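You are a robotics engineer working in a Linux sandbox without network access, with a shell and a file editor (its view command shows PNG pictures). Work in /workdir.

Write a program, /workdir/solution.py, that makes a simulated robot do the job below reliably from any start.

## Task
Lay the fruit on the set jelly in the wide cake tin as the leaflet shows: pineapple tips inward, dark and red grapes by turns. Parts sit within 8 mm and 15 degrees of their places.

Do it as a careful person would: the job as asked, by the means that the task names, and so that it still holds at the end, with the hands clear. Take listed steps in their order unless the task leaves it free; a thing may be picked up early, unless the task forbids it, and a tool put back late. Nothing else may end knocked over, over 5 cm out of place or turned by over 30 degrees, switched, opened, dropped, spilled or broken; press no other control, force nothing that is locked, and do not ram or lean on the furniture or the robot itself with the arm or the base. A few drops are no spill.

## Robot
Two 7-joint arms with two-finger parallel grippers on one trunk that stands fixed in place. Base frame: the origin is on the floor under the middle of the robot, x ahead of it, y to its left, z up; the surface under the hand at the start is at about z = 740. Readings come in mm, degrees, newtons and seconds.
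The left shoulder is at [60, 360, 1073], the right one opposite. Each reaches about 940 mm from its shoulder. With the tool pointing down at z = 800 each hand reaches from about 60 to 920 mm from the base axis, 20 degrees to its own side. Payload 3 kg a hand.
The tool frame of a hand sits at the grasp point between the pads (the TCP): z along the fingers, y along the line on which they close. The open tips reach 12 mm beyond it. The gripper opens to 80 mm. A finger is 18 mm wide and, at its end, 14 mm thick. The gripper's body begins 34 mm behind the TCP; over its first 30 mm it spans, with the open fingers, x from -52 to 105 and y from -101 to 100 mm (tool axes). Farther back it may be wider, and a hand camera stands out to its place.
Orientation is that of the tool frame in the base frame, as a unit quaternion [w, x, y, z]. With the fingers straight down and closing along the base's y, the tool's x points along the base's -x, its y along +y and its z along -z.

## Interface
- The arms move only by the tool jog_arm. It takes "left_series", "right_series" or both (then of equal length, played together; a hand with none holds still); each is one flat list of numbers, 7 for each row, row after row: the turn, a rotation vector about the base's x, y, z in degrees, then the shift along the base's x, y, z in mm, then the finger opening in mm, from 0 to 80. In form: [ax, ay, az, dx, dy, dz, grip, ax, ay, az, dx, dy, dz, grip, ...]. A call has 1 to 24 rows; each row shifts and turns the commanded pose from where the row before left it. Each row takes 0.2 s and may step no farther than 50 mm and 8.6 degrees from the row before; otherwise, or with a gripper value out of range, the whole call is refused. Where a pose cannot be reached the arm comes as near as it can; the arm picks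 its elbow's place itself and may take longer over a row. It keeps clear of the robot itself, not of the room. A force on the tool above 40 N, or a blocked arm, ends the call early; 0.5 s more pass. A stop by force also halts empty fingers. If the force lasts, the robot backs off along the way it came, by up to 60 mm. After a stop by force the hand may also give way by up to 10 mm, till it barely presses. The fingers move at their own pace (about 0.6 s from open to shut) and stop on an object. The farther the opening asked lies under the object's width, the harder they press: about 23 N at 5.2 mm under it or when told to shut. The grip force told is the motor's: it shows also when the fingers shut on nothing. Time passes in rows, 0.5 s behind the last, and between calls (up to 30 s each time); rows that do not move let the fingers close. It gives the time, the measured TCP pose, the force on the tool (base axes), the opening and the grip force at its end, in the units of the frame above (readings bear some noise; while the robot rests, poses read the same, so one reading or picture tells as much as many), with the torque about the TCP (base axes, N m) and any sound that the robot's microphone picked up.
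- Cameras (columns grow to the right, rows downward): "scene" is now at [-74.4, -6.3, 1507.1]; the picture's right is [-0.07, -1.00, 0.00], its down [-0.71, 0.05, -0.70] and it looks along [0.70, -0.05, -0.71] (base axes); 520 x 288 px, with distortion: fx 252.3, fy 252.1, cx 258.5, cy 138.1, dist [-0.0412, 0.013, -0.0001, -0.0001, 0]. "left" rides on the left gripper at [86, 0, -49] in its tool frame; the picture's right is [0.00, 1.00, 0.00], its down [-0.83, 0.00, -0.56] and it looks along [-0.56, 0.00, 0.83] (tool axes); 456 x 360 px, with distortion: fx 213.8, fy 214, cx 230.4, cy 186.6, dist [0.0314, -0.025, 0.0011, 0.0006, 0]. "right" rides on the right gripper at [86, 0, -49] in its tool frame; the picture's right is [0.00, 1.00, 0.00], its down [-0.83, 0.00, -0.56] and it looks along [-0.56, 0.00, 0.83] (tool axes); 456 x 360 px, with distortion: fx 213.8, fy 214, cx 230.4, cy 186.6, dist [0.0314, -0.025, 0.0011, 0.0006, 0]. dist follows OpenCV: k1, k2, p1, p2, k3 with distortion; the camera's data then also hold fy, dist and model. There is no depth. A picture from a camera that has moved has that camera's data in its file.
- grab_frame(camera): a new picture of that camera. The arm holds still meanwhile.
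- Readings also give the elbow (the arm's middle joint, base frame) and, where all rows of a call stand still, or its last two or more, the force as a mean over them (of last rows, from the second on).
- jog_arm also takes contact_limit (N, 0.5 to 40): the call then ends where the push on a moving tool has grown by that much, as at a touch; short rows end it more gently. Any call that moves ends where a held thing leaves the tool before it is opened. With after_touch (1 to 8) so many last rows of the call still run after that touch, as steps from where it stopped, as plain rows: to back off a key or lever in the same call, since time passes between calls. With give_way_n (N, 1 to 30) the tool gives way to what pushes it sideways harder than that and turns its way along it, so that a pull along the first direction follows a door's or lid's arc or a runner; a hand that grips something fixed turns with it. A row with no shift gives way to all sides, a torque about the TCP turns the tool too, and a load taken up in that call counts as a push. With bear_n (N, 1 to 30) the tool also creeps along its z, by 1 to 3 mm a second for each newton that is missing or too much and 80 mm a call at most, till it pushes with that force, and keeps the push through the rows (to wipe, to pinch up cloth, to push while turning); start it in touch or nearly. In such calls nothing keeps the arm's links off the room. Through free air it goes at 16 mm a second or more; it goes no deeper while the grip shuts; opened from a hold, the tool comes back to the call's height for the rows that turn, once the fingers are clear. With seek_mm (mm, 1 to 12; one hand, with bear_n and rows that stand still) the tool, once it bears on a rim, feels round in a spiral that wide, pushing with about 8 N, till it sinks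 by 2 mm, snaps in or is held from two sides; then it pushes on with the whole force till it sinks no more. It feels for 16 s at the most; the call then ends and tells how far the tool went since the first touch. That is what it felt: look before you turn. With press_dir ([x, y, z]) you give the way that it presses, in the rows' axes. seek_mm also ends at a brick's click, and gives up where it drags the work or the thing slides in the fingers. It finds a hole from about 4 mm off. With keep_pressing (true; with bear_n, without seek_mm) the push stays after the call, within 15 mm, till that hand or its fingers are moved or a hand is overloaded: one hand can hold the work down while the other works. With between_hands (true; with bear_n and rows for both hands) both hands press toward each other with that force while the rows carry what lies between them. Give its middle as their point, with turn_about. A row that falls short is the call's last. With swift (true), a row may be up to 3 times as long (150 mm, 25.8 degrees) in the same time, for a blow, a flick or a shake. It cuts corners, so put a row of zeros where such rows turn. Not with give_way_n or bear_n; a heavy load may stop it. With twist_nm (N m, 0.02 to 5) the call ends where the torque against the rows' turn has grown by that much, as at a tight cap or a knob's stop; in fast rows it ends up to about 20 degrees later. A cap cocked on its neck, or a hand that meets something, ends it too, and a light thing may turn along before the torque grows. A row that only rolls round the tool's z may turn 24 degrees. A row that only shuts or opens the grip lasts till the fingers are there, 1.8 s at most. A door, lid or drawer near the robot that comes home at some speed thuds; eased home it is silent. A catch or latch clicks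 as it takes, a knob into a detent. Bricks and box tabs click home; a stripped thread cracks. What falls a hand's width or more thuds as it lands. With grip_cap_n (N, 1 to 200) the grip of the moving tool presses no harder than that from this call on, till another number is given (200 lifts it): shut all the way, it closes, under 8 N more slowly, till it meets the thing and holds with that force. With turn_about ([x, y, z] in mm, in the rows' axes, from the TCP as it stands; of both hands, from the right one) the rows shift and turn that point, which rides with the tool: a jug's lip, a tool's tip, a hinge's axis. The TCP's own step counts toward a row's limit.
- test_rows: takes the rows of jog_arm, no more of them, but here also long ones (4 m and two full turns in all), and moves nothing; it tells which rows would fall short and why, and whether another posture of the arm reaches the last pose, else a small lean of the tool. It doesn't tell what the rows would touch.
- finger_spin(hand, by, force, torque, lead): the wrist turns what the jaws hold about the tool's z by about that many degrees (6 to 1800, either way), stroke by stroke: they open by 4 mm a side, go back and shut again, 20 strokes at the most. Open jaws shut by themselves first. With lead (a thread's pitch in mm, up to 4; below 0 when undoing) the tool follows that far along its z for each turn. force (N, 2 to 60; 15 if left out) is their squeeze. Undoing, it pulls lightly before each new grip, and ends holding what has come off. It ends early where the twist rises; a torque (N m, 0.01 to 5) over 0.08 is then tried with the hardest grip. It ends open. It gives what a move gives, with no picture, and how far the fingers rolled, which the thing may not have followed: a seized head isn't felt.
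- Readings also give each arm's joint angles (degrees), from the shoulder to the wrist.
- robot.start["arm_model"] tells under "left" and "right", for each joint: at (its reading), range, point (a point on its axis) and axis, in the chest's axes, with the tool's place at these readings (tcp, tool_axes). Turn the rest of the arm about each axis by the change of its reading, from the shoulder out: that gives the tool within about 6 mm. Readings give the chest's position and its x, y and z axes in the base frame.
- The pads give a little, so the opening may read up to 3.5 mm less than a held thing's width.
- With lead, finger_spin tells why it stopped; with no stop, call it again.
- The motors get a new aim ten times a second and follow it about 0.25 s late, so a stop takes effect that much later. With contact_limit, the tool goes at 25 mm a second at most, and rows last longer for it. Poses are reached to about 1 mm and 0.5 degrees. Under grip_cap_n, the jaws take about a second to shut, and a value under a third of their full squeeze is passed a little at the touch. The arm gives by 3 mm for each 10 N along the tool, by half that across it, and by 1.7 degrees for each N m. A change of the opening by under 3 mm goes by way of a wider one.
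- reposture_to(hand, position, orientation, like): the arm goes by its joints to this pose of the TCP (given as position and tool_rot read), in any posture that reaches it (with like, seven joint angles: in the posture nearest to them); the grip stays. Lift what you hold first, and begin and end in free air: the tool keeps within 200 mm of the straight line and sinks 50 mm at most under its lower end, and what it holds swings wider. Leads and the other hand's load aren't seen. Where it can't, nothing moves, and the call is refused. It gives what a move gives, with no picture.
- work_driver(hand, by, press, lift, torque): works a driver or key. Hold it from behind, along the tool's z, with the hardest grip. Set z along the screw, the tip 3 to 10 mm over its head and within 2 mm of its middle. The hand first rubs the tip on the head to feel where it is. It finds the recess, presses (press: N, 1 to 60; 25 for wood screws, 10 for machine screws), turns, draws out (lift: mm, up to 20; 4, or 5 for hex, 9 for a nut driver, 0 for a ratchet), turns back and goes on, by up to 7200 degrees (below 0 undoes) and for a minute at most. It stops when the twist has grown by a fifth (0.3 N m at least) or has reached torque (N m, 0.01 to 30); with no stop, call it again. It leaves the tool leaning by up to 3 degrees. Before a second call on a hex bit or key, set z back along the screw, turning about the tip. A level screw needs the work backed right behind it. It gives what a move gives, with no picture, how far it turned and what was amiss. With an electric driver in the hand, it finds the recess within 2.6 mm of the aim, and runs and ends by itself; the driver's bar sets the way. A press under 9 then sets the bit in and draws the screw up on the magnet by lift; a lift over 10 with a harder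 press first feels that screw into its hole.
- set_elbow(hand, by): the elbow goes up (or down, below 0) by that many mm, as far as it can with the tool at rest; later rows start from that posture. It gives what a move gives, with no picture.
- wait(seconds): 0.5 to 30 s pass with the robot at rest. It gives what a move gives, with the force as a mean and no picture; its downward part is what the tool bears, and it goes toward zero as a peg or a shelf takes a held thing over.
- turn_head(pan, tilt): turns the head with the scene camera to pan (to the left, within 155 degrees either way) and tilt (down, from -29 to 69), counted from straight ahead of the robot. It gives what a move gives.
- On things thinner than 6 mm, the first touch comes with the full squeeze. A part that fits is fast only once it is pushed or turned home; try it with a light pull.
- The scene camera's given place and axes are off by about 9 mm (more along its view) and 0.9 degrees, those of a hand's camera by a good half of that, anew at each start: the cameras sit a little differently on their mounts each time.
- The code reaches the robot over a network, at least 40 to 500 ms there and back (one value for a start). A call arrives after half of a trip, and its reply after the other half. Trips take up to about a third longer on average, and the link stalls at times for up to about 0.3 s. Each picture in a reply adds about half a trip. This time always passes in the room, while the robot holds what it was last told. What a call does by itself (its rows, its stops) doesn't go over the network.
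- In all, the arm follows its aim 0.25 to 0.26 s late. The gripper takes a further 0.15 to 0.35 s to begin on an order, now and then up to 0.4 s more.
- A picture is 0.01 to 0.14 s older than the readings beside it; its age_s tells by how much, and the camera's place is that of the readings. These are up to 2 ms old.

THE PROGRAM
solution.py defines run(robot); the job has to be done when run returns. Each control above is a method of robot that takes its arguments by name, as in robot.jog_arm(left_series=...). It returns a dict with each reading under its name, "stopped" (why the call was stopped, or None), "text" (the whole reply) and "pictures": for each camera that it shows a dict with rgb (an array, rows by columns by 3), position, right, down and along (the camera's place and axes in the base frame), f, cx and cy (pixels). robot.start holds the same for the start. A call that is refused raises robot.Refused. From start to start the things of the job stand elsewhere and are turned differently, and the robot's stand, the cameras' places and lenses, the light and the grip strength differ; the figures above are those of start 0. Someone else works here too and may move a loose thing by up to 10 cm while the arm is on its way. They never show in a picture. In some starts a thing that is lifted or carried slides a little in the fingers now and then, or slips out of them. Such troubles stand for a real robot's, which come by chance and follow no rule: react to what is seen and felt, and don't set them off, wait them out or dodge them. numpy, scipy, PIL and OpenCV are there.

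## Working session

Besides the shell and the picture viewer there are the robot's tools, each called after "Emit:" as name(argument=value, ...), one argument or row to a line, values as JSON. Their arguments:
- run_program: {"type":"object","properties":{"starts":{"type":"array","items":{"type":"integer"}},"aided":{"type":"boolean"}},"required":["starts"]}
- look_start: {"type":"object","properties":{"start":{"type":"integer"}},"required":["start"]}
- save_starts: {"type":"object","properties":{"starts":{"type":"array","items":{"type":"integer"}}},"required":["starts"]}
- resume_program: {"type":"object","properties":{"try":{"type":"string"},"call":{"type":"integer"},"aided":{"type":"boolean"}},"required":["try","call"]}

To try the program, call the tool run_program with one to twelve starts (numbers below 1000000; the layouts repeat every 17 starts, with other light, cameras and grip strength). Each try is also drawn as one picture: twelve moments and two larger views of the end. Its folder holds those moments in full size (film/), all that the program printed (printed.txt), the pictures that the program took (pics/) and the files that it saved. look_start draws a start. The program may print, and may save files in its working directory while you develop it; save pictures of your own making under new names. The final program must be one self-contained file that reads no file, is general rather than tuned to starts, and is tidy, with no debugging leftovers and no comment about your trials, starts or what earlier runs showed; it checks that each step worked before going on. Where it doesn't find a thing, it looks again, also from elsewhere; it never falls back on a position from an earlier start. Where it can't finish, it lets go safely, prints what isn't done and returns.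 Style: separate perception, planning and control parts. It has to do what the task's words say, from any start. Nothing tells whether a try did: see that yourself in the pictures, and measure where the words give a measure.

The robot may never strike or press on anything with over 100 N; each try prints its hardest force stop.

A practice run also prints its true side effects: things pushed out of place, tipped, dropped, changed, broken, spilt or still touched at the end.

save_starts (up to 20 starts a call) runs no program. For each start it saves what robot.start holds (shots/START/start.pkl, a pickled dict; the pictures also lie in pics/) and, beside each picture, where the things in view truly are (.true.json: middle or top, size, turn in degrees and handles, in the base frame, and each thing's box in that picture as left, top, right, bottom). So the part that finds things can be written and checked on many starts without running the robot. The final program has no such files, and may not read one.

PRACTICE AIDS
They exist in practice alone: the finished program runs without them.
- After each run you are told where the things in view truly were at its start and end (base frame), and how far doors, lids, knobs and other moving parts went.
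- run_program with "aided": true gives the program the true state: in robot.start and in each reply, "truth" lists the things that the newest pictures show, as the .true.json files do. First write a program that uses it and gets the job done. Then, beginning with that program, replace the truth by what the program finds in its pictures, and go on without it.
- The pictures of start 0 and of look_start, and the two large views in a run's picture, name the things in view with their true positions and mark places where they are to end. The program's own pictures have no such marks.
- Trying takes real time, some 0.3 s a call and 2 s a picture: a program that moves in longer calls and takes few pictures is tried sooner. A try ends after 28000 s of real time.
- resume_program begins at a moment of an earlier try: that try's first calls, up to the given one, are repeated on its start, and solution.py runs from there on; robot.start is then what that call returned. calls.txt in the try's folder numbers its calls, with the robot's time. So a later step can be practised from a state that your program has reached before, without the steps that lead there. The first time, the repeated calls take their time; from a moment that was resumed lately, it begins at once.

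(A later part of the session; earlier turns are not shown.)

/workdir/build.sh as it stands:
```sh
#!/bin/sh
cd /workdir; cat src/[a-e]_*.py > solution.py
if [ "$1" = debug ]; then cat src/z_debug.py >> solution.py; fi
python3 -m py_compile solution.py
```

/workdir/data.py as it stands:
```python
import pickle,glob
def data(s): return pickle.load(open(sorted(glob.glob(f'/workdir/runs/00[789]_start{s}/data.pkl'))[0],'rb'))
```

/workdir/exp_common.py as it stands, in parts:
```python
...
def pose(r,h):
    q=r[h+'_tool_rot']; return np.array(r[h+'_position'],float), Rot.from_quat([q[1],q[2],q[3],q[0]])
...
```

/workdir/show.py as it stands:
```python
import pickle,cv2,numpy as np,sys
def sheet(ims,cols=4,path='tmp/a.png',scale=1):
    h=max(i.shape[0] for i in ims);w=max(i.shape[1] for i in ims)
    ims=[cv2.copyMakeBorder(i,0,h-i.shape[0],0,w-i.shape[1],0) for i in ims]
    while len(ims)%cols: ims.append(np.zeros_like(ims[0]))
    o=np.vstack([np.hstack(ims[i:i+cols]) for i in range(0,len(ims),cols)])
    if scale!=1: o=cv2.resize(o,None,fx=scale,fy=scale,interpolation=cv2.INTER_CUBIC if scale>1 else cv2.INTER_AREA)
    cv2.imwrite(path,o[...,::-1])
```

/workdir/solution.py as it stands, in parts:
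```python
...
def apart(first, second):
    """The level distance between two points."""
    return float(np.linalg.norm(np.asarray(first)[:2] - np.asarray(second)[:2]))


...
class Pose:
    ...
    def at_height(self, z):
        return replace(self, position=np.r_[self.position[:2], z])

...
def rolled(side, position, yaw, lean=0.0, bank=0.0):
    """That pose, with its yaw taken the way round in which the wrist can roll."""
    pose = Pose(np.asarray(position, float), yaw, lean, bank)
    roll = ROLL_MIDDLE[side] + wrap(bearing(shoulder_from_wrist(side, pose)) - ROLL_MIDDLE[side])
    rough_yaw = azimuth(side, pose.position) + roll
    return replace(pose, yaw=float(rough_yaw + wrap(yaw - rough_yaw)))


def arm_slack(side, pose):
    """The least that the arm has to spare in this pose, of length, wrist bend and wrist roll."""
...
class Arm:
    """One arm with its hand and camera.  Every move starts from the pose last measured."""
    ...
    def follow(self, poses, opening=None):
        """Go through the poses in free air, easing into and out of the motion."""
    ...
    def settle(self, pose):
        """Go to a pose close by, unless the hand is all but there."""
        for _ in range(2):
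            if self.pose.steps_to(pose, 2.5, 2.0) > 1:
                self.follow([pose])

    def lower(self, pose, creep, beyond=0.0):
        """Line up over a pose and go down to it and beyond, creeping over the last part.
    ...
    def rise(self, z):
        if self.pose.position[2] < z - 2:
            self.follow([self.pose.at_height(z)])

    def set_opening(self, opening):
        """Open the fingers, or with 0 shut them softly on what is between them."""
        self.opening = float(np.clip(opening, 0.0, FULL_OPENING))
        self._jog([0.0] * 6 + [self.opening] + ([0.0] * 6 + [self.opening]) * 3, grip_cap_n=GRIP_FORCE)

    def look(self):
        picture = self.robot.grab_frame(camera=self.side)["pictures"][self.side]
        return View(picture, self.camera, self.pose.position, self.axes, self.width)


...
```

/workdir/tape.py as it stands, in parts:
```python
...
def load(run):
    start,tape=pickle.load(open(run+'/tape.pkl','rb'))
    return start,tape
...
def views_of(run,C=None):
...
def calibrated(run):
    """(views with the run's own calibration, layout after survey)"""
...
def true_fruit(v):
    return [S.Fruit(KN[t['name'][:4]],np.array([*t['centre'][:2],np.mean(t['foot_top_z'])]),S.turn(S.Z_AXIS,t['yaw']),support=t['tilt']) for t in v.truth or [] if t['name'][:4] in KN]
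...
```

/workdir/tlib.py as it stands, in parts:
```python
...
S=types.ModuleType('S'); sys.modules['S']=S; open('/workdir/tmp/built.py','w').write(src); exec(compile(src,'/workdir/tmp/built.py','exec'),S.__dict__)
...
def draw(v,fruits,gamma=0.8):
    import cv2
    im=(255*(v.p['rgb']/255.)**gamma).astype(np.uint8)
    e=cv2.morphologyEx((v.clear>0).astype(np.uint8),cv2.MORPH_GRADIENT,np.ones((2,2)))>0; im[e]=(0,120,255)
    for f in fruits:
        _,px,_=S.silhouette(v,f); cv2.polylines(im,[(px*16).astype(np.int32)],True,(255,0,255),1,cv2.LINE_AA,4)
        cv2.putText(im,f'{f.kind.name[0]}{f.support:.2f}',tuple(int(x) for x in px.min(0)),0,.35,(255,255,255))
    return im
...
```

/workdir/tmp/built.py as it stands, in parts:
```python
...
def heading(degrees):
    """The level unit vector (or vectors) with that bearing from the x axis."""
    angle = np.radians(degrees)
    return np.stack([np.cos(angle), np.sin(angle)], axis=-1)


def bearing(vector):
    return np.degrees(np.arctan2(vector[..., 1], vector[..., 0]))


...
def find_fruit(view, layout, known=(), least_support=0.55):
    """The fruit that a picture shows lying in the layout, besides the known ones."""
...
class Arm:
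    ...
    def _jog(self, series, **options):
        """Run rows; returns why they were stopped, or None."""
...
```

View /workdir/tmp/a.png

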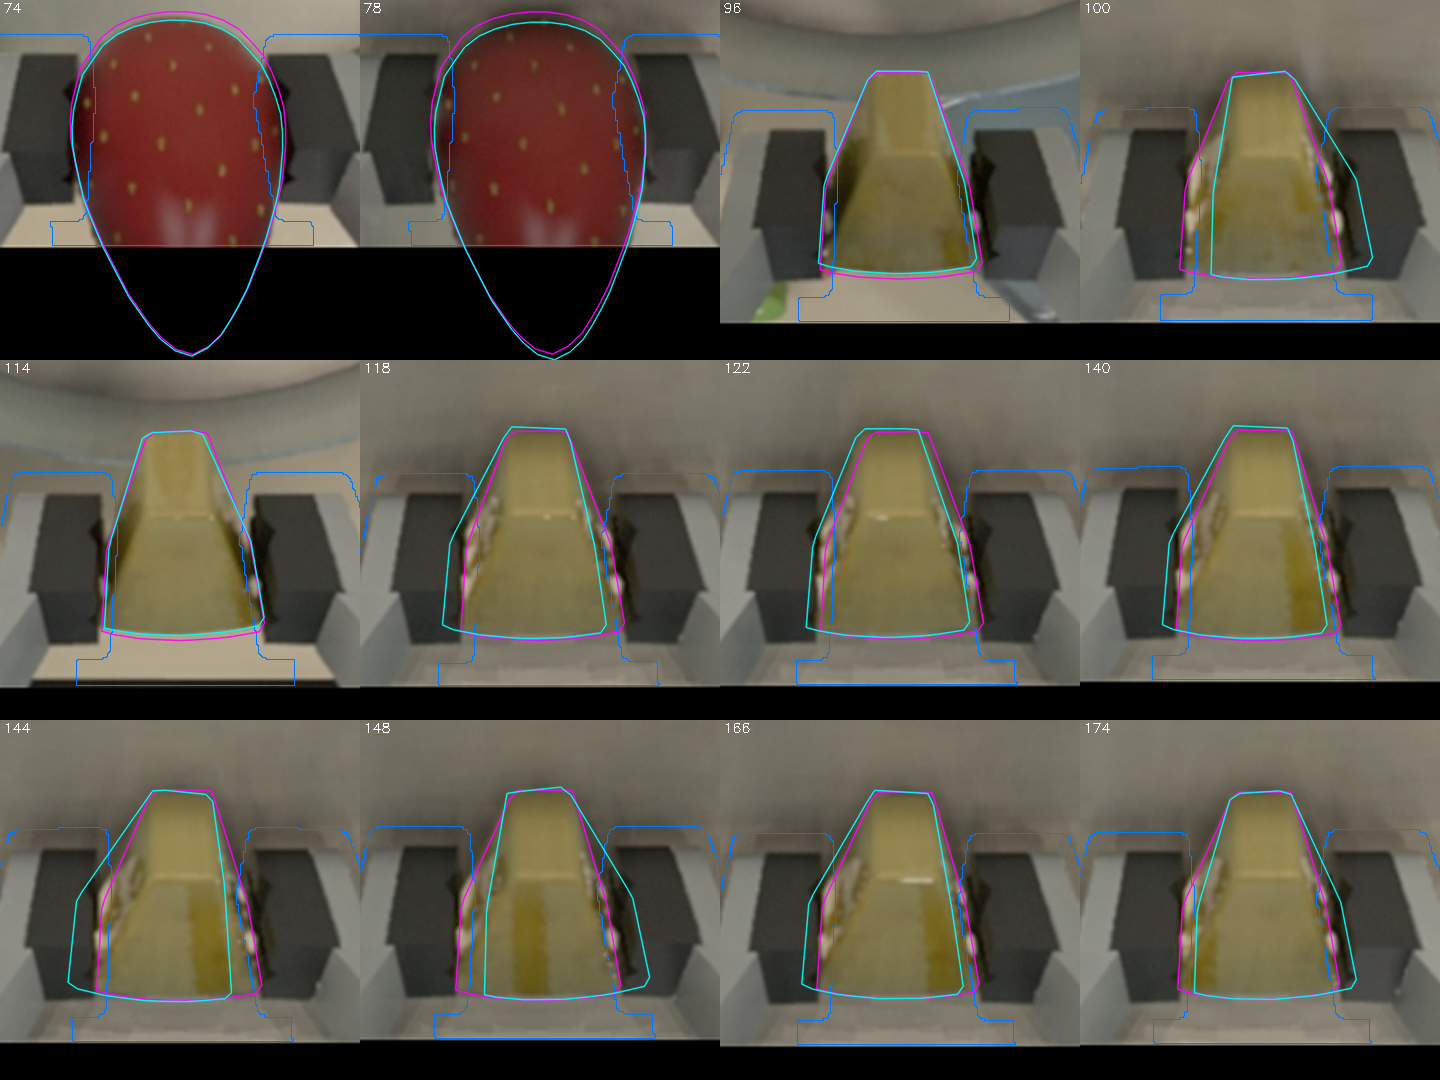

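```bash
cd /workdir && cat > t_held.py <<'EOF'
from tape import *
np.set_printoptions(precision=1,suppress=True,linewidth=200)
for run in sys.argv[1:]:
    V,C=views_of(run); out=[]
    for v in V:
        T=true_fruit(v)
        if not T: continue
        t=min(T,key=lambda f:np.linalg.norm(f.middle-v.tool_position))
        d=(t.middle-v.tool_position)@v.tool_axes
        if np.linalg.norm(d)<25 and v.tool_position[2]>800:
            ty=S.bearing(-v.tool_axes[:,0])
            out.append(f"{v.n}:{t.kind.name[0]}{d} t{t.support:.0f}"+('' if t.kind.is_round else f" y{(t.yaw-ty+45)%90-45:.0f}"))
    print(run,' | '.join(out))
EOF
OMP_NUM_THREADS=1 python t_held.py runs/015_start{4,13,7,8}; grep -n -B12 -A22 "left the tool" runs/015_start4/log.txt | cut -c1-170 | head -60
```

```text
runs/015_start4 74:s[ 1.9 -0.1 -4.5] t0 | 97:p[2.1 0.  7.3] t1 y-0 | 115:p[-1.1  0.   8.1] t1 y0 | 137:p[-0.7 -0.1  8.1] t0 y1 | 159:p[-1.8  0.5  9.5] t0 y-1 | 181:p[-0.2 -0.1  7.7] t0 y-2 | 359:p[-3.1  0.9  8.4] t0 y-1 | 377:p[-2.9 -0.4 10.2] t0 y-2 | 398:p[-0.3 -0.7  7.2] t0 y1 | 466:p[ 5.2 -0.5 13.9] t0 y0 | 492:k[ 0.6 -0.1  7.8] t1 | 515:k[-2.3 -0.8 10.2] t0 | 518:k[-1.7 -0.2  9.7] t1 | 536:k[-2.5  0.1  9.9] t0
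runs/015_start13 73:s[ 1.2 -0.1 -1.5] t0 | 97:p[-1.   0.5  8.1] t0 y1 | 119:p[-1.2  1.4  7.2] t1 y-2 | 141:p[-0.  -0.3  7.5] t0 y-0 | 181:p[-0.8  0.1  7.4] t1 y-2 | 199:p[0.3 0.7 7.9] t1 y-0 | 222:p[-2.8  0.1  7.5] t0 y1 | 246:p[-1.9 -0.6  8.8] t1 y-0 | 267:p[-0.6  0.3  7.5] t0 y0 | 301:p[-0.5 -0.2  6.9] t0 y-0 | 323:p[1.6 0.2 6.9] t0 y0 | 348:k[0.5 0.1 7.7] t1 | 351:k[0.7 0.3 7.8] t0 | 372:k[-0.6 -0.7  9.5] t0 | 411:k[-0.3  0.4  8.7] t0 | 429:k[-1.  -0.4  7.9] t1 | 493:k[-7.5  0.3 10.2] t0 | 701:k[ 0.9  0.1 13.4] t0 | 726:d[ 0.4 -0.2  6.1] t0 | 747:d[ 0.3 -0.   7.1] t0 | 764:d[-1.  -1.4  5.4] t9
runs/015_start7 74:s[ 4.2  0.5 -2.2] t0 | 99:p[0.9 0.5 7.7] t1 y1 | 127:p[-2.9 -0.1  7.3] t1 y0 | 153:p[0.3 0.4 6.4] t1 y-0 | 178:p[-0.3  0.1  6.7] t0 y1 | 199:p[ 0.7 -0.3  7.4] t1 y-1 | 220:p[1.  0.1 6.6] t0 y-0 | 241:p[1.8 0.  7.8] t0 y0 | 286:p[ 0.2 -0.4  7.2] t0 y-2
runs/015_start8 73:s[ 1.8  0.1 -1.3] t1 | 97:p[0.3 0.2 6.6] t1 y-1 | 115:p[ 0.1 -0.5  6.9] t1 y-2
599-[ 568   675.4]    test_rows: right hand would fall short: row 4, 5 (row 4: the arm would meet the other arm; short by 195.0 mm and 30.0 degrees; no clear posture reac
600-[ 570   675.4] < choose_move [Grip(left kiwi[743.4, -28.8, 750.7] yaw 0 tilt 0 s0.91 P[743.4, -28.8, 760.8] y-80 l-12 b0 open 57.0 stop False), Release(Place([640.0, 
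601-[ 570   675.4] > approach left Grip(left kiwi[743.4, -28.8, 750.7] yaw 0 tilt 0 s0.91 P[743.4, -28.8, 760.8] y-80 l-12 b0 open 57.0 stop False) [Place([702.4, 196.1, 
602-[ 571   681.5]    jog left 11 [740.7, -28.1, 831.0] w 57.1 F [-0.1, 0.0, -1.3] 
603-[ 574   681.5] < choose_move [Grip(left kiwi[743.3, -28.4, 750.7] yaw 0 tilt 0 s0.67 P[743.3, -28.4, 760.8] y-80 l-12 b0 open 57.0 stop False), Release(Place([640.0, 
604-[ 575   683.2]    jog left 2 [744.5, -28.3, 831.0] w 57.1 F [0.1, 0.4, 0.2] 
605-[ 575   683.2] < approach [Grip(left kiwi[743.3, -28.4, 750.7] yaw 0 tilt 0 s0.67 P[743.3, -28.4, 760.8] y-80 l-12 b0 open 57.0 stop False), Release(Place([640.0, 232
606-[ 575   683.2] > take left Grip(left kiwi[743.3, -28.4, 750.7] yaw 0 tilt 0 s0.67 P[743.3, -28.4, 760.8] y-80 l-12 b0 open 57.0 stop False)
607-[ 576   687.2]    jog left 6 [744.2, -27.8, 759.5] w 57.1 F [0.3, 0.2, -0.1] 
608-[ 577   691.0]    jog left 4 [743.6, -27.6, 760.1] w 40.1 F [0.4, 0.4, -0.1] 
609-[ 578   692.3]    jog left 4 [745.4, -28.2, 831.4] w 40.1 F [0.5, 0.0, -0.6] 
610-[ 578   692.3] > deliver left kiwi[2.1, 0.0, 9.9] yaw 100 tilt 12 s0.67 Release(Place([640.0, 232.1, 756.7] 90) P[640.0, 232.1, 772.8] y-30 l-12 b-0 open 45.0)
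611:[ 579   694.6]    jog left 9 [649.4, 201.6, 831.8] w 34.6 F [0.1, 0.2, 0.7] STOP stopped in row 9 (left hand): the held thing left the tool
612:[ 579   694.6] ! deliver stopped in row 9 (left hand): the held thing left the tool; the commanded pose is now the measured one
613-[ 579   694.6] > recover left
614-[ 580   696.6]    jog left 4 [649.8, 199.0, 830.8] w 79.9 F [0.6, -1.0, 0.1] 
615-[ 580   696.6] > look_around left [649.4, 201.6, 831.8]
616-[ 582   698.3]    jog left 5 [649.2, 201.7, 953.5] w 79.9 F [-0.7, 0.3, -0.1] 
617-[ 583   698.3]    TRUTH kiwi round (668.0, 200.0, 771.0) 20.0 149
618-[ 583   698.3]    TRUTH pineapple wedge (679.0, 227.0, 763.0) 64.0 0
619-[ 585   702.5]    jog left 17 [648.9, 202.1, 947.5] w 79.9 F [0.3, -0.2, -0.1] 
620-[ 586   702.5] > shift_tin Footing([640.0, 160.1] 0.0 s0.21)
621-[ 586   702.5] > lay_one 2 0.50
622-[ 588   702.5] < choose_move [Grip(left kiwi[667.2, 199.5, 762.7] yaw 0 tilt 0 s0.66 P[667.2, 199.5, 771.2] y-100 l0 b0 open 57.0 stop False), Release(Place([702.4, 1
623-[ 588   702.5] > approach left Grip(left kiwi[667.2, 199.5, 762.7] yaw 0 tilt 0 s0.66 P[667.2, 199.5, 771.2] y-100 l0 b0 open 57.0 stop False) [Place([702.4, 196.1, 7
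624-[ 589   705.4]    jog left 6 [668.8, 200.5, 829.0] w 61.8 F [-0.2, 0.7, 0.5] 
625-[ 590   705.4] ! approach the kiwi round is not where it was
626-[ 590   705.4] > recover left
627-[ 591   707.4]    jog left 4 [668.6, 200.6, 828.9] w 79.9 F [-0.1, 0.6, -0.7] 
628-[ 591   707.4] > look_around left [668.8, 200.5, 829.0]
629-[ 593   710.7]    jog left 13 [668.0, 198.6, 953.9] w 79.9 F [-0.2, -0.3, 0.0] 
630-[ 596   714.9]    jog left 17 [668.5, 201.0, 948.6] w 79.9 F [1.1, 0.9, -0.4] 
631-[ 597   714.9] > shift_tin Footing([640.0, 160.1] 0.0 s0.21)
632-[ 597   714.9] > lay_one 2 0.50
633-[ 599   714.9] < choose_move [Grip(left kiwi[666.8, 199.5, 762.7] yaw 0 tilt 0 s0.71 P[666.8, 199.5, 771.2] y-100 l0 b0 open 57.0 stop False), Release(Place([640.0, 2
634-[ 599   714.9] > approach left Grip(left kiwi[666.8, 199.5, 762.7] yaw 0 tilt 0 s0.71 P[666.8, 199.5, 771.2] y-100 l0 b0 open 57.0 stop False) [Place([702.4, 196.1, 7
```

```bash
cd /workdir && grep -n -E -B3 -A8 "^.{15}! (take|deliver|set_down|approach)" runs/015_start13/log.txt | cut -c1-150 | grep -v "approach left\|choose_move" | head -90
```

```text
148-[ 158   212.9]    jog left 6 [732.1, 395.9, 759.3] w 40.4 F [0.4, -0.7, 0.3] 
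149-[ 159   217.1]    jog left 4 [732.1, 396.0, 758.9] w 0.2 F [0.2, 0.5, -0.4] 
150-[ 160   219.1]    jog left 4 [732.1, 396.0, 758.9] w 40.2 F [0.3, 0.0, 0.0] 
151:[ 160   219.1] ! take the fingers did not get the pineapple wedge
152-[ 160   219.1] > recover left
153-[ 161   220.5]    jog left 4 [731.9, 396.2, 829.8] w 40.2 F [0.6, 0.4, -0.4] 
154-[ 162   222.5]    jog left 4 [732.2, 396.4, 830.2] w 79.8 F [0.6, 0.4, -0.5] 
155-[ 162   222.5] > look_around left [732.1, 396.0, 758.9]
156-[ 164   228.0]    jog left 24 [732.6, 395.4, 948.3] w 79.8 F [-0.1, -0.5, 0.1] 
157-[ 165   228.8]    jog left 1 [732.6, 395.7, 949.3] w 79.8 F [-0.4, -0.4, -0.9] 
158-[ 166   228.8]    TRUTH pineapple wedge (708.0, 457.0, 751.0) 26.0 0
159-[ 168   233.1]    jog left 17 [732.8, 396.5, 951.2] w 79.8 F [0.2, -0.3, -0.3] 
--
298-[ 281   383.8]    jog left 6 [738.7, 131.4, 770.9] w 45.0 F [0.9, 0.5, 0.8] 
299-[ 282   387.0]    jog left 4 [738.6, 131.4, 771.0] w 27.1 F [0.2, 1.3, 0.3] 
300-[ 283   389.1]    jog left 4 [737.2, 131.7, 829.5] w 13.2 F [0.4, -0.3, -0.7] STOP stopped in row 4 (left hand): the held thing left the tool
301:[ 283   389.1] ! take stopped in row 4 (left hand): the held thing left the tool; the commanded pose is now the measured one
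302-[ 283   389.1] > recover left
303-[ 284   391.3]    jog left 4 [737.2, 131.7, 829.5] w 80.1 F [0.1, 0.5, 0.4] 
304-[ 284   391.3] > look_around left [737.2, 131.7, 829.5]
305-[ 286   393.4]    jog left 7 [737.4, 131.9, 950.4] w 80.1 F [0.3, -0.5, 0.3] 
306-[ 287   393.4]    TRUTH pineapple wedge (735.0, 137.0, 763.0) -52.0 0
307-[ 289   397.7]    jog left 17 [737.2, 131.4, 949.3] w 80.1 F [-0.5, -1.3, -0.9] 
308-[ 290   397.7] > shift_tin Footing([698.6, 196.3] 0.0 s0.26)
309-[ 290   397.7] > lay_one 1 0.50
--
428-[ 390   520.9]    jog left 6 [726.3, -5.7, 758.7] w 57.5 F [0.6, -0.6, -0.1] 
429-[ 391   523.7]    jog left 4 [726.3, -5.4, 758.5] w 40.6 F [-0.8, 0.3, -0.2] 
430-[ 392   525.9]    jog left 4 [726.7, -5.9, 830.2] w 26.0 F [0.6, 0.0, 0.7] STOP stopped in row 4 (left hand): the held thing left the tool
431:[ 392   525.9] ! take stopped in row 4 (left hand): the held thing left the tool; the commanded pose is now the measured one
432-[ 392   525.9] > recover left
433-[ 393   528.3]    jog left 4 [726.7, -5.8, 830.2] w 79.6 F [0.5, -0.2, -0.4] 
434-[ 393   528.3] > look_around left [726.7, -5.9, 830.2]
435-[ 395   531.2]    jog left 11 [726.1, -6.1, 949.9] w 79.6 F [0.0, -0.3, 0.2] 
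436-[ 396   531.2]    TRUTH kiwi round (728.0, -7.0, 750.0) -78.0 0
437-[ 398   535.5]    jog left 17 [726.4, -5.8, 949.6] w 79.6 F [0.1, -0.6, 0.4] 
438-[ 399   535.5] > shift_tin Footing([698.6, 196.6] 0.0 s0.23)
439-[ 399   535.5] > lay_one 2 0.50
--
799-[ 764   768.1] < check_hold dark[0.0, 0.0, 6.5] yaw 160 tilt 0 s0.76
800-[ 765   768.1] > set_down left dark[0.0, 0.0, 6.5] yaw 160 tilt 0 s0.76 Release(Place([761.7, 232.6, 768.2] 30) P[761.7, 232.6, 782.7] y-40 l0 b-0
801-[ 766   770.9]    jog left 11 [761.8, 232.3, 797.9] w 19.5 F [0.1, -0.3, 1.3] STOP stopped in row 3 (left hand): touch
802:[ 766   770.9] ! set_down the dark grape half did not come down on its place
803:[ 766   770.9] ! deliver the dark grape half did not come down on its place
804-[ 766   770.9] > recover left
805-[ 767   772.1]    jog left 3 [761.5, 232.4, 829.8] w 19.5 F [0.5, 0.5, 0.3] 
806-[ 768   774.3]    jog left 4 [761.3, 232.4, 830.0] w 79.9 F [0.1, 0.2, -0.3] 
807-[ 768   774.3] > look_around left [761.8, 232.3, 797.9]
808-[ 770   776.2]    jog left 6 [761.5, 232.2, 950.2] w 79.9 F [0.8, -0.8, -0.5] 
809-[ 771   776.2]    TRUTH dark grape half (762.0, 233.0, 776.0) -63.0 0
810-[ 771   776.2]    TRUTH dark grape half (794.0, 224.0, 765.0) -25.0 100
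811-[ 773   780.5]    jog left 17 [762.0, 232.4, 950.4] w 79.9 F [-0.2, 0.9, -0.6] 
--
816-[ 777   799.3]    jog left 15 [808.7, 237.6, 829.7] w 60.7 F [0.4, 0.1, -0.6] 
817:[ 778   799.3] ! approach the dark grape half is not where it was
818-[ 778   799.3] > recover left
819-[ 779   800.9]    jog left 4 [808.7, 237.6, 829.7] w 80.1 F [-0.4, -0.5, 0.3] 
820-[ 779   800.9] > look_around left [808.7, 237.6, 829.7]
821-[ 780   800.9] END table 740.17 tin Footing([699.3, 196.6] 0.0 s0.21) pattern -90.00
822-[ 780   800.9] END red[625.0, -163.5, 752.2] yaw 0 tilt 0 s0.95
823-[ 780   800.9] END red[677.8, -84.1, 752.2] yaw 0 tilt 0 s0.97
824-[ 780   800.9] END red[782.6, -141.4, 752.2] yaw 0 tilt 0 s0.95
825-[ 780   800.9] END strawberry[697.9, 195.3, 775.2] yaw 0 tilt 0 s0.88
```

```bash
cd /workdir && cat > t_show.py <<'EOF'
"""t_show.py run:n,n,n ... full pictures"""
from tape import *
from show import sheet
ims=[]
for a in sys.argv[1:]:
    run,ns=a.split(':'); run='runs/'+run; V,L=calibrated(run); ns=list(map(int,ns.split(',')))
    for v in V:
        if v.n in ns:
            im=draw(v,S.find_fruit(v,L,least_support=0.3)); cv2.putText(im,f'{run[5:]} {v.n}',(5,15),0,.5,(255,255,0)); ims.append(im)
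sheet(ims,min(3,len(ims)))
EOF
for s in 4 7 8; do grep -E "! approach" runs/015_start$s/log.txt | head -2 | cut -c1-60; done; grep -E "^\[ (49|50|51|52|53)[0-9]|^\[ 7[2-5][0-9]" runs/015_start13/log.txt | grep -E "LAID|TRUTH|lay_one|< check" | cut -c1-150
```

```text
[ 196   258.8] ! approach the pineapple wedge is not where i
[ 207   271.6] ! approach the pineapple wedge is not where i
[ 109   185.7] ! approach the pineapple wedge is not where i
[ 256   400.4] ! approach the pineapple wedge is not where i
[ 126   173.9] ! approach the pineapple wedge is not where i
[ 137   186.1] ! approach the pineapple wedge is not where i
[ 493   608.4]    TRUTH kiwi round (697.0, 124.0, 818.0) 29.0 0
[ 493   608.4] < check_hold kiwi[-11.2, 0.0, 12.6] yaw -12 tilt 30 s0.87
[ 497   614.3]    TRUTH kiwi round (700.0, 125.0, 762.0) 19.0 0
[ 501   618.7]    TRUTH kiwi round (698.0, 124.0, 762.0) 20.0 0
[ 504   622.0] LAID kiwi[698.4, 124.5, 762.2] yaw 31 tilt 0 s0.89 want Place([698.6, 124.6, 756.2] -90) misfit 0.03
[ 504   622.0] > lay_one 2 0.50
[ 726   721.0]    TRUTH dark grape half (698.0, 124.0, 824.0) 172.0 0
[ 726   721.0] < check_hold dark[-3.5, 0.1, 8.7] yaw -180 tilt 0 s0.91
[ 730   726.2]    TRUTH dark grape half (696.0, 125.0, 776.0) 172.0 0
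[ 733   729.4]    TRUTH dark grape half (697.0, 127.0, 776.0) 172.0 0
[ 736   732.3] LAID dark[698.9, 124.5, 776.2] yaw 0 tilt 0 s0.52 want Place([699.3, 124.6, 768.2] -90) misfit 0.05
[ 736   732.3] > lay_one 3 0.50
[ 747   746.8]    TRUTH dark grape half (762.0, 232.0, 823.0) -62.0 0
[ 747   746.8] < check_hold dark[0.0, 0.0, 6.5] yaw 180 tilt 0 s0.76
[ 750   750.5]    TRUTH dark grape half (761.0, 233.0, 776.0) -63.0 0
[ 753   753.4] LAID kiwi[761.4, 231.7, 762.2] yaw 40 tilt 0 s0.84 want Place([761.7, 232.6, 768.2] 30) misfit 1.50
[ 753   753.4] > lay_one 3 0.50
```

```bash
cd /workdir && OMP_NUM_THREADS=1 python t_show.py 015_start4:196,590 015_start7:109,256 015_start8:126 015_start13:736,753,771,778
```

```text
(no output)
```

View /workdir/tmp/a.png

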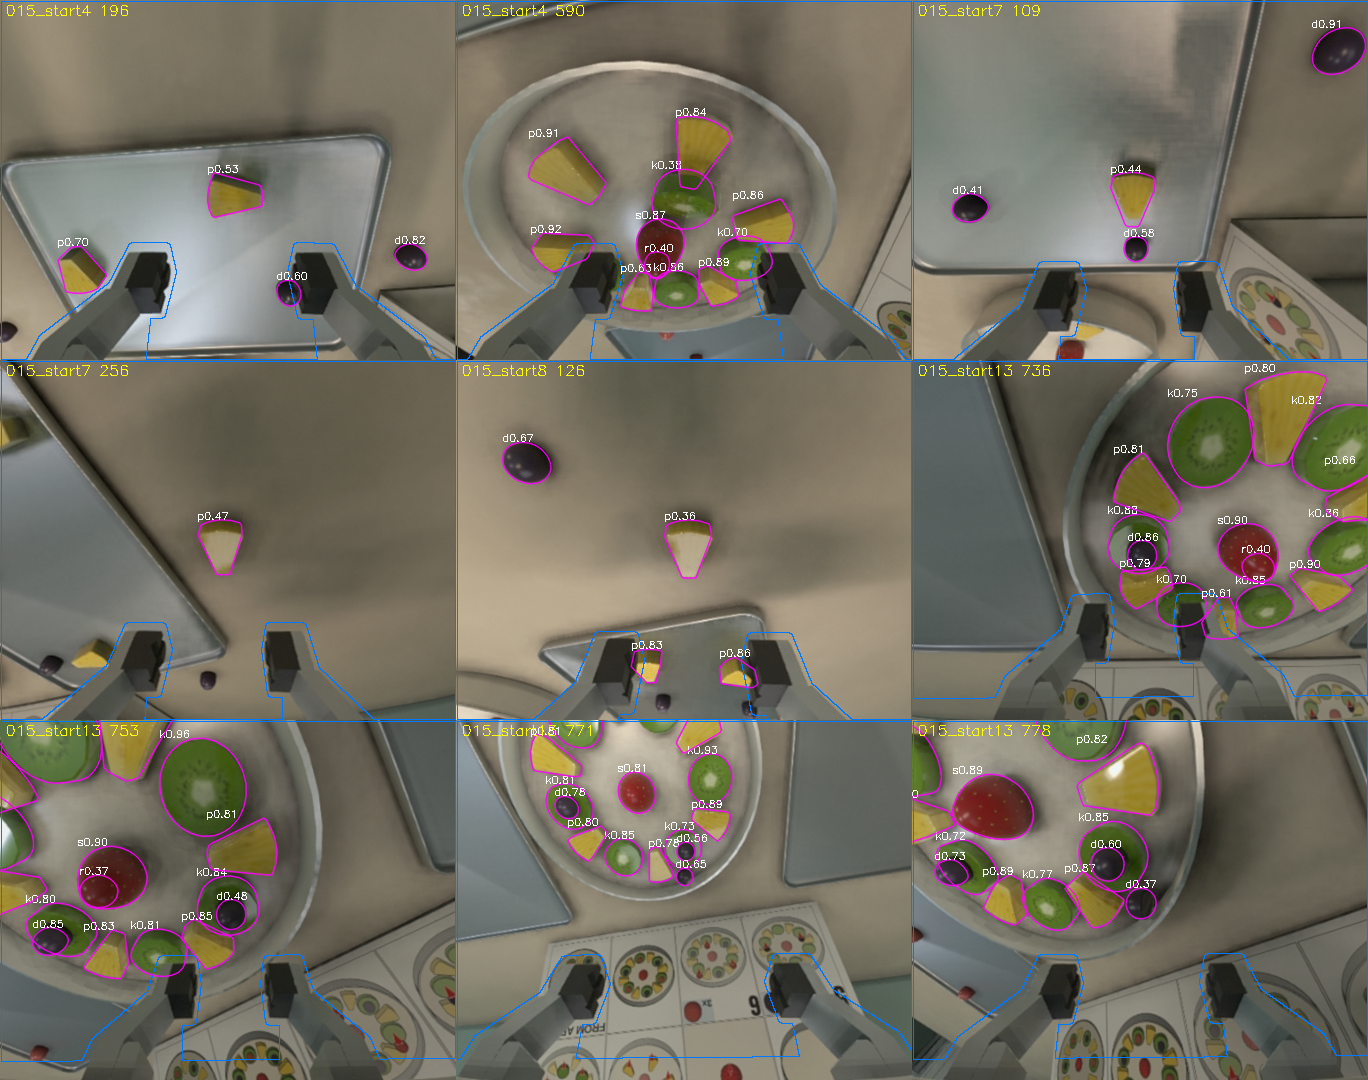

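```bash
cd /workdir
cat > exp_lib.py <<'EOF'

import pickle
_TAPE=[]
def _slim(r):
    r = dict(r)
    if r.get("pictures"): r["pictures"] = {k: {a: b for a, b in p.items() if a != "rgb"} for k, p in r["pictures"].items()}
    return r
class _Taped:
    def __init__(self, robot):
        self._r = robot; self.start = robot.start; self.Refused = robot.Refused
    def __getattr__(self, name):
        def call(**kw):
            r = getattr(self._r, name)(**kw); _TAPE.append((name, kw, _slim(r))); return r
        return call
OUT=[]
def say(*a): OUT.append(f"[{len(_TAPE)}] "+" ".join(str(x) for x in a))
class X:
    def __init__(s,robot,side):
        s.arm=Arm(robot,side); s.side=side; s.robot=robot
    def P(s,xy,z,yaw,lean=0): return rolled(s.side,np.r_[xy[:2],z],yaw,lean)
    def find(s,name,near):
        s.arm.look(); T=[t for t in _TAPE[-1][2].get('truth',[]) if t['name'].startswith(name)]
        return min(T,key=lambda t:apart(t['centre'],near)) if T else None
    def tip(s,lean): return 9*abs(np.sin(np.radians(lean)))+12.5*np.cos(np.radians(lean))+2
    def pick(s,t,yaw,lean,opening,extra=0):
        a=s.arm; p=s.P(t['centre'],t['foot_top_z'][0]+s.tip(lean)+extra,yaw,lean)
        a.follow([p.at_height(830)],opening); a.follow([p.at_height(p.position[2]+42)]); a.settle(p.at_height(p.position[2]+42))
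        touched=a.lower(p,3); a.set_opening(0); w=a.width
        try: a.rise(830)
        except Interrupted as e: say('lost',str(e)[:60])
        say('pick',yaw,lean,'touch',touched,'w',w,a.width,'slack %.0f'%arm_slack(s.side,p))
    def put(s,xy,yaw,lean,floor=740,spare=12):
        a=s.arm; p=s.P(xy,floor+s.tip(lean),yaw,lean)
        a.follow([p.at_height(830)]); a.follow([p.at_height(p.position[2]+35)])
        touched=a.lower(p,20,1.5); z=a.pose.position[2]; a.set_opening(a.width+spare); a.rise(830)
        say('put',yaw,lean,'touch',touched,'dz %.1f'%(z-p.position[2]),'slack %.0f'%arm_slack(s.side,p))
    def circle(s,name,near,yaws=(-150,-45,60),h=85):
        t=None
        for y in yaws:
            s.arm.follow([s.P(near,740+h,y)],80); u=s.find(name,near)
            if u: t=u; near=t['centre']
        say('state',t and (t['centre'],t['yaw'],t['tilt'],t['foot_top_z'])); return t
def run(robot):
    robot.turn_head(pan=150, tilt=-20); robot.grab_frame(camera="scene")
    try: experiment(_Taped(robot))
    except Exception:
        import traceback; say(traceback.format_exc()[-600:])
    open('log.txt','w').write('\n'.join(OUT)+'\n'); pickle.dump((_slim(robot.start),_TAPE),open('tape.pkl','wb'))
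EOF
cat > exp.sh <<'EOF'
#!/bin/sh
cd /workdir; cat src/[a-d]_*.py exp_lib.py $1 > solution.py; python3 -m py_compile solution.py
EOF
chmod +x exp.sh
OMP_NUM_THREADS=1 python - <<'EOF'
from tlib import *
import pickle
for s in (16,7,8,0,4,13):
    L=pickle.load(open(f'tmp/lay{s}.pkl','rb'))
    print(s,[t['middle'].round() for t in L['trays']],L['tin']['middle'].round(),L['leaflet']['middle'].round())
    print('  ',' '.join(f"{'spkdr'[k]}{m[:2].round().astype(int).tolist()}" for k,m,a in sorted(L['fruit'],key=lambda f:f[0]) if m[1]>100))
for xy in ((450,600),(550,650),(450,250),(600,650)):
  for lean in (50,-28):
    print(xy,lean,[int(S.arm_slack('left',S.rolled('left',np.r_[xy,757],y,lean))) for y in range(-180,180,30)])
EOF
```

```text
16 [array([ 435., -703.]), array([ 661., -114.]), array([661., 417.])] [628. 148.] [925. 173.]
   s[692, 623] p[372, 396] p[477, 403] p[484, 338] p[594, 604] p[627, 365] p[855, 438] d[554, 480] d[737, 399] d[705, 333]
7 [array([659., 316.]), array([ 660., -214.])] [639.  59.] [910.  51.]
   s[861, 461] p[492, 498] p[498, 328] p[574, 515] p[669, 478] p[736, 296] p[551, 398] d[612, 283] d[735, 237] d[844, 377]
8 [array([ 452., -754.]), array([660., 365.]), array([ 659., -165.])] [656.  83.] [920. 112.]
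   s[888, 441] p[447, 438] p[575, 355] p[590, 507] p[617, 445] p[477, 222] p[856, 506] d[369, 370] d[669, 337] d[720, 442]
0 [array([ 428., -753.]), array([758., 365.]), array([ 758., -164.])] [635.  98.] [1026.   61.]
   s[929, 388] p[522, 287] p[674, 351] p[762, 533] p[749, 384] p[818, 117] p[836, 376] d[575, 313] d[839, 267] d[880, 277]
4 [array([ 426., -703.]), array([ 660., -114.]), array([659., 416.])] [639. 161.] [925. 170.]
   s[663, 591] p[445, 486] p[555, 430] p[694, 493] p[472, 141] p[540, 354] p[595, 353] d[427, 341] d[735, 391] d[838, 422]
13 [array([ 446., -656.]), array([710., -66.]), array([710., 466.])] [698. 196.] [980. 193.]
   s[887, 604] p[549, 585] p[744, 529] p[799, 656] p[732, 397] p[808, 408] p[624, 430] k[515, 186] d[513, 360] d[544, 424] d[712, 627]
(450, 600) 50 [-19, -83, -27, 49, 116, 169, 164, 143, 137, 105, 80, 57]
(450, 600) -28 [-1, 35, 72, 108, 95, 52, 8, -12, 5, 47, 12, -22]
(550, 650) 50 [-2, -51, -5, 66, 135, 111, 55, 33, 53, 99, 72, 48]
(550, 650) -28 [-2, 36, 75, 113, 115, 72, 33, 15, 31, 56, 16, -20]
(450, 250) 50 [-68, 11, 84, 141, 183, 189, 153, 120, 94, 73, 7, -72]
(450, 250) -28 [56, 91, 102, 61, 14, -22, -21, 17, 24, -10, -14, 20]
(600, 650) 50 [0, -39, 8, 79, 139, 64, 9, -9, 14, 72, 68, 43]
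(600, 650) -28 [0, 39, 79, 117, 121, 78, 40, 25, 44, 54, 14, -22]
```

```bash
cd /workdir && cat > tmp/e1.py <<'EOF'
def drops(x,name,t,spot,n,opening):
    a=x.arm; rng=np.random.default_rng(1)
    for i in range(n):
        x.pick(t,-45 if name[0]!='p' else t['yaw'],0,opening)
        p=x.P(np.array(spot)+(0,-40),830,rng.uniform(-90,0)); a.follow([p])
        v=[10,30][i%2]
        a._jog([0,0,0,0,v,0,0]+[0,0,0,0,v,0,60]*2+[0,0,0,0,0,0,60]*2 if v==10 else [0,0,0,0,-30,0,0]*2+[0,0,0,0,30,0,0]+[0,0,0,0,30,0,60]*4+[0,0,0,0,0,0,60]*2)
        a.opening=60; a.follow([x.P(spot,940,-45)],80); t=x.find(name,spot)
        t=x.circle(name,t['centre'])
def experiment(robot):
    tin=[t for t in robot.start['truth'] if t['name'][:4]=='wide'][0]['centre'][0]
    x=X(robot,'left'); a=x.arm
    def fetch(name,near,spot,opening,yaw=-45):
        a.follow([x.P(near,900,-45)]); a.follow([x.P(near,830,-45)]); t=x.find(name,near); x.pick(t,yaw,0,opening); x.put(spot,-45,0); return x.circle(name,spot)
    if tin==659:
        spot=(560,690); t=fetch('dark',(669,337),spot,40)
        for l0,l1 in ((50,-28),(50,-28),(-28,50),(-28,50),(30,-20),(40,-25)):
            x.pick(t,-45,l0,45); x.put(spot,-45,l1); t=x.circle('dark',spot)
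        for cap,bear in ((1.5,2),(3,3)):
            p=x.P(t['centre'],740+17,-45); a.follow([p.at_height(830)],40); a.follow([p.at_height(790)]); a.lower(p,3)
            a._jog([0.]*28,grip_cap_n=cap); a.opening=0; say('w',a.width)
            d=heading(-45)*4
            say(a._jog([0,0,0,0,0,0,0]*3+[0,0,0,d[0],d[1],0,0]*6,bear_n=bear),a.pose.position,a.width,_TAPE[-1][2]['left_force'])
            a.set_opening(40); a.rise(830); t=x.circle('dark',a.pose.position)
    elif tin==640:
        spot=(560,720); t=fetch('hull',(663,591),spot,55)
        for l0,l1 in ((50,-28),(-28,50),(20,-15)):
            x.pick(t,-45,l0,60); x.put(spot,-45,l1); t=x.circle('hull',spot)
        spot=(480,620); t=fetch('pine',(445,486),spot,55,15)
        for l0,l1 in ((50,-28),(-28,50)):
            x.pick(t,-45,l0,55); x.put(spot,-45,l1); t=x.circle('pine',spot)
        x.pick(t,45,45,60); x.put(spot,-45,-28); t=x.circle('pine',spot)
    elif tin==636:
        spot=(560,560); t=fetch('dark',(575,313),spot,40); drops(x,'dark',t,spot,9,45)
    else:
        spot=(480,660); t=fetch('hull',(692,623),spot,55); drops(x,'hull',t,spot,7,70)
EOF
./exp.sh tmp/e1.py
```

```text
(no output)
```

Emit:
run_program(
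  starts=[8,4,0,16],
  aided=true,
)

```text
start 8: the program ran to its end; ended at 315 s after 143 calls; force stops 0; side effects: none; picture: runs/016_start8/film.png
truly, at the start (base frame, mm): wide cake tin middle [659.0, 84.0, 759.0], turned -90.0 degrees; pineapple wedge middle [478.0, 223.0, 747.0], turned -15.0 degrees; kiwi round middle [648.0, -106.0, 750.0], turned -21.0 degrees; pineapple wedge middle [618.0, 446.0, 751.0], turned -138.0 degrees; kiwi round middle [664.0, -222.0, 750.0], turned 34.0 degrees; pineapple wedge middle [591.0, 510.0, 747.0], turned 85.0 degrees; kiwi round middle [760.0, -101.0, 750.0], turned -78.0 degrees; pineapple wedge middle [576.0, 356.0, 751.0], turned 164.0 degrees; kiwi round middle [439.0, -62.0, 746.0], turned -46.0 degrees; pineapple wedge middle [448.0, 439.0, 747.0], turned 162.0 degrees; kiwi round middle [651.0, -414.0, 746.0], turned -73.0 degrees; pineapple wedge middle [857.0, 505.0, 747.0], turned -179.0 degrees; kiwi round middle [919.0, -171.0, 746.0], turned -145.0 degrees; dark grape half middle [670.0, 337.0, 752.0], turned 106.0 degrees; red grape half middle [748.0, -230.0, 752.0], turned -124.0 degrees; dark grape half middle [721.0, 442.0, 752.0], turned -58.0 degrees
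truly, at the end (base frame, mm): wide cake tin middle [659.0, 84.0, 759.0], turned -90.0 degrees; kiwi round middle [648.0, -106.0, 750.0], turned -21.0 degrees; kiwi round middle [664.0, -222.0, 750.0], turned 34.0 degrees; kiwi round middle [760.0, -101.0, 750.0], turned -78.0 degrees; kiwi round middle [439.0, -62.0, 746.0], turned -46.0 degrees; kiwi round middle [651.0, -414.0, 746.0], turned -73.0 degrees; kiwi round middle [919.0, -171.0, 746.0], turned -145.0 degrees; dark grape half middle [600.0, 657.0, 749.0], turned 34.0 degrees; red grape half middle [748.0, -230.0, 752.0], turned -124.0 degrees; red grape half middle [491.0, -288.0, 748.0], turned -103.0 degrees; red grape half middle [552.0, -236.0, 752.0], turned -180.0 degrees; steel fruit tray middle [660.0, -165.0, 745.0], turned -90.0 degrees

start 4: the program ran to its end; ended at 302 s after 136 calls; force stops 0; side effects: none; picture: runs/016_start4/film.png
truly, at the start (base frame, mm): wide cake tin middle [640.0, 160.0, 759.0], turned -94.0 degrees; pineapple wedge middle [473.0, 140.0, 747.0], turned -79.0 degrees; kiwi round middle [461.0, -33.0, 746.0], turned -51.0 degrees; pineapple wedge middle [540.0, 353.0, 751.0], turned 80.0 degrees; kiwi round middle [743.0, -30.0, 750.0], turned -122.0 degrees; pineapple wedge middle [555.0, 430.0, 751.0], turned -86.0 degrees; kiwi round middle [785.0, -290.0, 746.0], turned -63.0 degrees; pineapple wedge middle [445.0, 487.0, 747.0], turned 15.0 degrees; kiwi round middle [492.0, -184.0, 746.0], turned 163.0 degrees; pineapple wedge middle [693.0, 492.0, 751.0], turned 175.0 degrees; kiwi round middle [572.0, -78.0, 750.0], turned 24.0 degrees; pineapple wedge middle [595.0, 352.0, 751.0], turned -47.0 degrees; kiwi round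 middle [676.0, -277.0, 746.0], turned 67.0 degrees; dark grape half middle [427.0, 340.0, 748.0], turned -105.0 degrees; red grape half middle [604.0, -17.0, 752.0], turned 71.0 degrees; dark grape half middle [735.0, 390.0, 752.0], turned -3.0 degrees
truly, at the end (base frame, mm): wide cake tin middle [640.0, 160.0, 759.0], turned -94.0 degrees; kiwi round middle [461.0, -33.0, 746.0], turned -51.0 degrees; kiwi round middle [743.0, -30.0, 750.0], turned -122.0 degrees; kiwi round middle [785.0, -290.0, 746.0], turned -63.0 degrees; pineapple wedge middle [487.0, 618.0, 750.0], turned -140.0 degrees; kiwi round middle [492.0, -184.0, 746.0], turned 163.0 degrees; kiwi round middle [572.0, -78.0, 750.0], turned 24.0 degrees; kiwi round middle [676.0, -277.0, 746.0], turned 67.0 degrees; red grape half middle [604.0, -17.0, 752.0], turned 71.0 degrees; red grape half middle [786.0, -188.0, 752.0], turned -62.0 degrees; red grape half middle [625.0, -127.0, 752.0], turned 89.0 degrees; hulled strawberry middle [570.0, 711.0, 759.0], turned 125.0 degrees; steel fruit tray middle [660.0, 415.0, 745.0], turned -90.0 degrees; steel fruit tray middle [660.0, -115.0, 745.0], turned -90.0 degrees

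start 0: the program ran to its end; ended at 357 s after 156 calls; force stops 0; side effects: none; picture: runs/016_start0/film.png
truly, at the start (base frame, mm): wide cake tin middle [636.0, 98.0, 759.0], turned -6.0 degrees; pineapple wedge middle [750.0, 385.0, 751.0], turned -155.0 degrees; kiwi round middle [720.0, -311.0, 746.0], turned -96.0 degrees; pineapple wedge middle [675.0, 350.0, 751.0], turned -84.0 degrees; kiwi round middle [838.0, -361.0, 746.0], turned 66.0 degrees; pineapple wedge middle [837.0, 376.0, 751.0], turned 42.0 degrees; kiwi round middle [628.0, -345.0, 746.0], turned -127.0 degrees; pineapple wedge middle [523.0, 287.0, 747.0], turned 87.0 degrees; kiwi round middle [825.0, -5.0, 746.0], turned 113.0 degrees; pineapple wedge middle [819.0, 117.0, 747.0], turned -96.0 degrees; kiwi round middle [666.0, -181.0, 750.0], turned -72.0 degrees; pineapple wedge middle [762.0, 533.0, 747.0], turned 23.0 degrees; kiwi round middle [586.0, -212.0, 746.0], turned -131.0 degrees; dark grape half middle [576.0, 313.0, 748.0], turned 6.0 degrees; red grape half middle [838.0, -232.0, 752.0], turned -1.0 degrees; dark grape half middle [880.0, 279.0, 752.0], turned 65.0 degrees
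truly, at the end (base frame, mm): wide cake tin middle [636.0, 98.0, 759.0], turned -6.0 degrees; kiwi round middle [720.0, -311.0, 746.0], turned -96.0 degrees; kiwi round middle [838.0, -361.0, 746.0], turned 66.0 degrees; pineapple wedge middle [837.0, 376.0, 751.0], turned 42.0 degrees; kiwi round middle [628.0, -345.0, 746.0], turned -127.0 degrees; pineapple wedge middle [819.0, 117.0, 747.0], turned -96.0 degrees; kiwi round middle [666.0, -181.0, 750.0], turned -72.0 degrees; pineapple wedge middle [762.0, 533.0, 747.0], turned 23.0 degrees; kiwi round middle [586.0, -212.0, 746.0], turned -131.0 degrees; dark grape half middle [559.0, 540.0, 748.0], turned 68.0 degrees; red grape half middle [838.0, -232.0, 752.0], turned -1.0 degrees; dark grape half middle [880.0, 279.0, 752.0], turned 65.0 degrees; red grape half middle [540.0, -129.0, 748.0], turned 159.0 degrees; dark grape half middle [839.0, 266.0, 752.0], turned -179.0 degrees; red grape half middle [752.0, -196.0, 752.0], turned -137.0 degrees; hulled strawberry middle [929.0, 390.0, 759.0], turned -154.0 degrees

start 16: the program ran to its end; ended at 69 s after 30 calls; force stops 0; side effects: none; picture: runs/016_start16/film.png
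truly, at the start (base frame, mm): wide cake tin middle [628.0, 147.0, 759.0], turned -90.0 degrees; pineapple wedge middle [372.0, 395.0, 747.0], turned -67.0 degrees; kiwi round middle [553.0, -112.0, 750.0], turned 92.0 degrees; pineapple wedge middle [626.0, 364.0, 751.0], turned -138.0 degrees; kiwi round middle [683.0, -166.0, 750.0], turned -23.0 degrees; pineapple wedge middle [854.0, 437.0, 747.0], turned 71.0 degrees; kiwi round middle [677.0, -61.0, 750.0], turned 102.0 degrees; pineapple wedge middle [483.0, 337.0, 747.0], turned 123.0 degrees; kiwi round middle [452.0, 26.0, 746.0], turned 86.0 degrees; pineapple wedge middle [594.0, 601.0, 747.0], turned -120.0 degrees; kiwi round middle [662.0, -312.0, 746.0], turned 25.0 degrees; pineapple wedge middle [475.0, 403.0, 747.0], turned 145.0 degrees; kiwi round middle [391.0, -113.0, 746.0], turned -50.0 degrees; dark grape half middle [736.0, 398.0, 752.0], turned 61.0 degrees; red grape half middle [456.0, -89.0, 748.0], turned 50.0 degrees; dark grape half middle [554.0, 479.0, 752.0], turned 37.0 degrees
truly, at the end (base frame, mm): wide cake tin middle [628.0, 147.0, 759.0], turned -90.0 degrees; pineapple wedge middle [372.0, 395.0, 747.0], turned -67.0 degrees; kiwi round middle [553.0, -112.0, 750.0], turned 92.0 degrees; pineapple wedge middle [626.0, 364.0, 751.0], turned -138.0 degrees; kiwi round middle [683.0, -166.0, 750.0], turned -23.0 degrees; pineapple wedge middle [854.0, 437.0, 747.0], turned 71.0 degrees; kiwi round middle [677.0, -61.0, 750.0], turned 102.0 degrees; pineapple wedge middle [483.0, 337.0, 747.0], turned 123.0 degrees; kiwi round middle [452.0, 26.0, 746.0], turned 86.0 degrees; pineapple wedge middle [594.0, 601.0, 747.0], turned -120.0 degrees; kiwi round middle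 [662.0, -312.0, 746.0], turned 25.0 degrees; pineapple wedge middle [475.0, 403.0, 747.0], turned 145.0 degrees; kiwi round middle [391.0, -113.0, 746.0], turned -50.0 degrees; dark grape half middle [736.0, 398.0, 752.0], turned 61.0 degrees; red grape half middle [456.0, -89.0, 748.0], turned 50.0 degrees; dark grape half middle [554.0, 479.0, 752.0], turned 37.0 degrees
```

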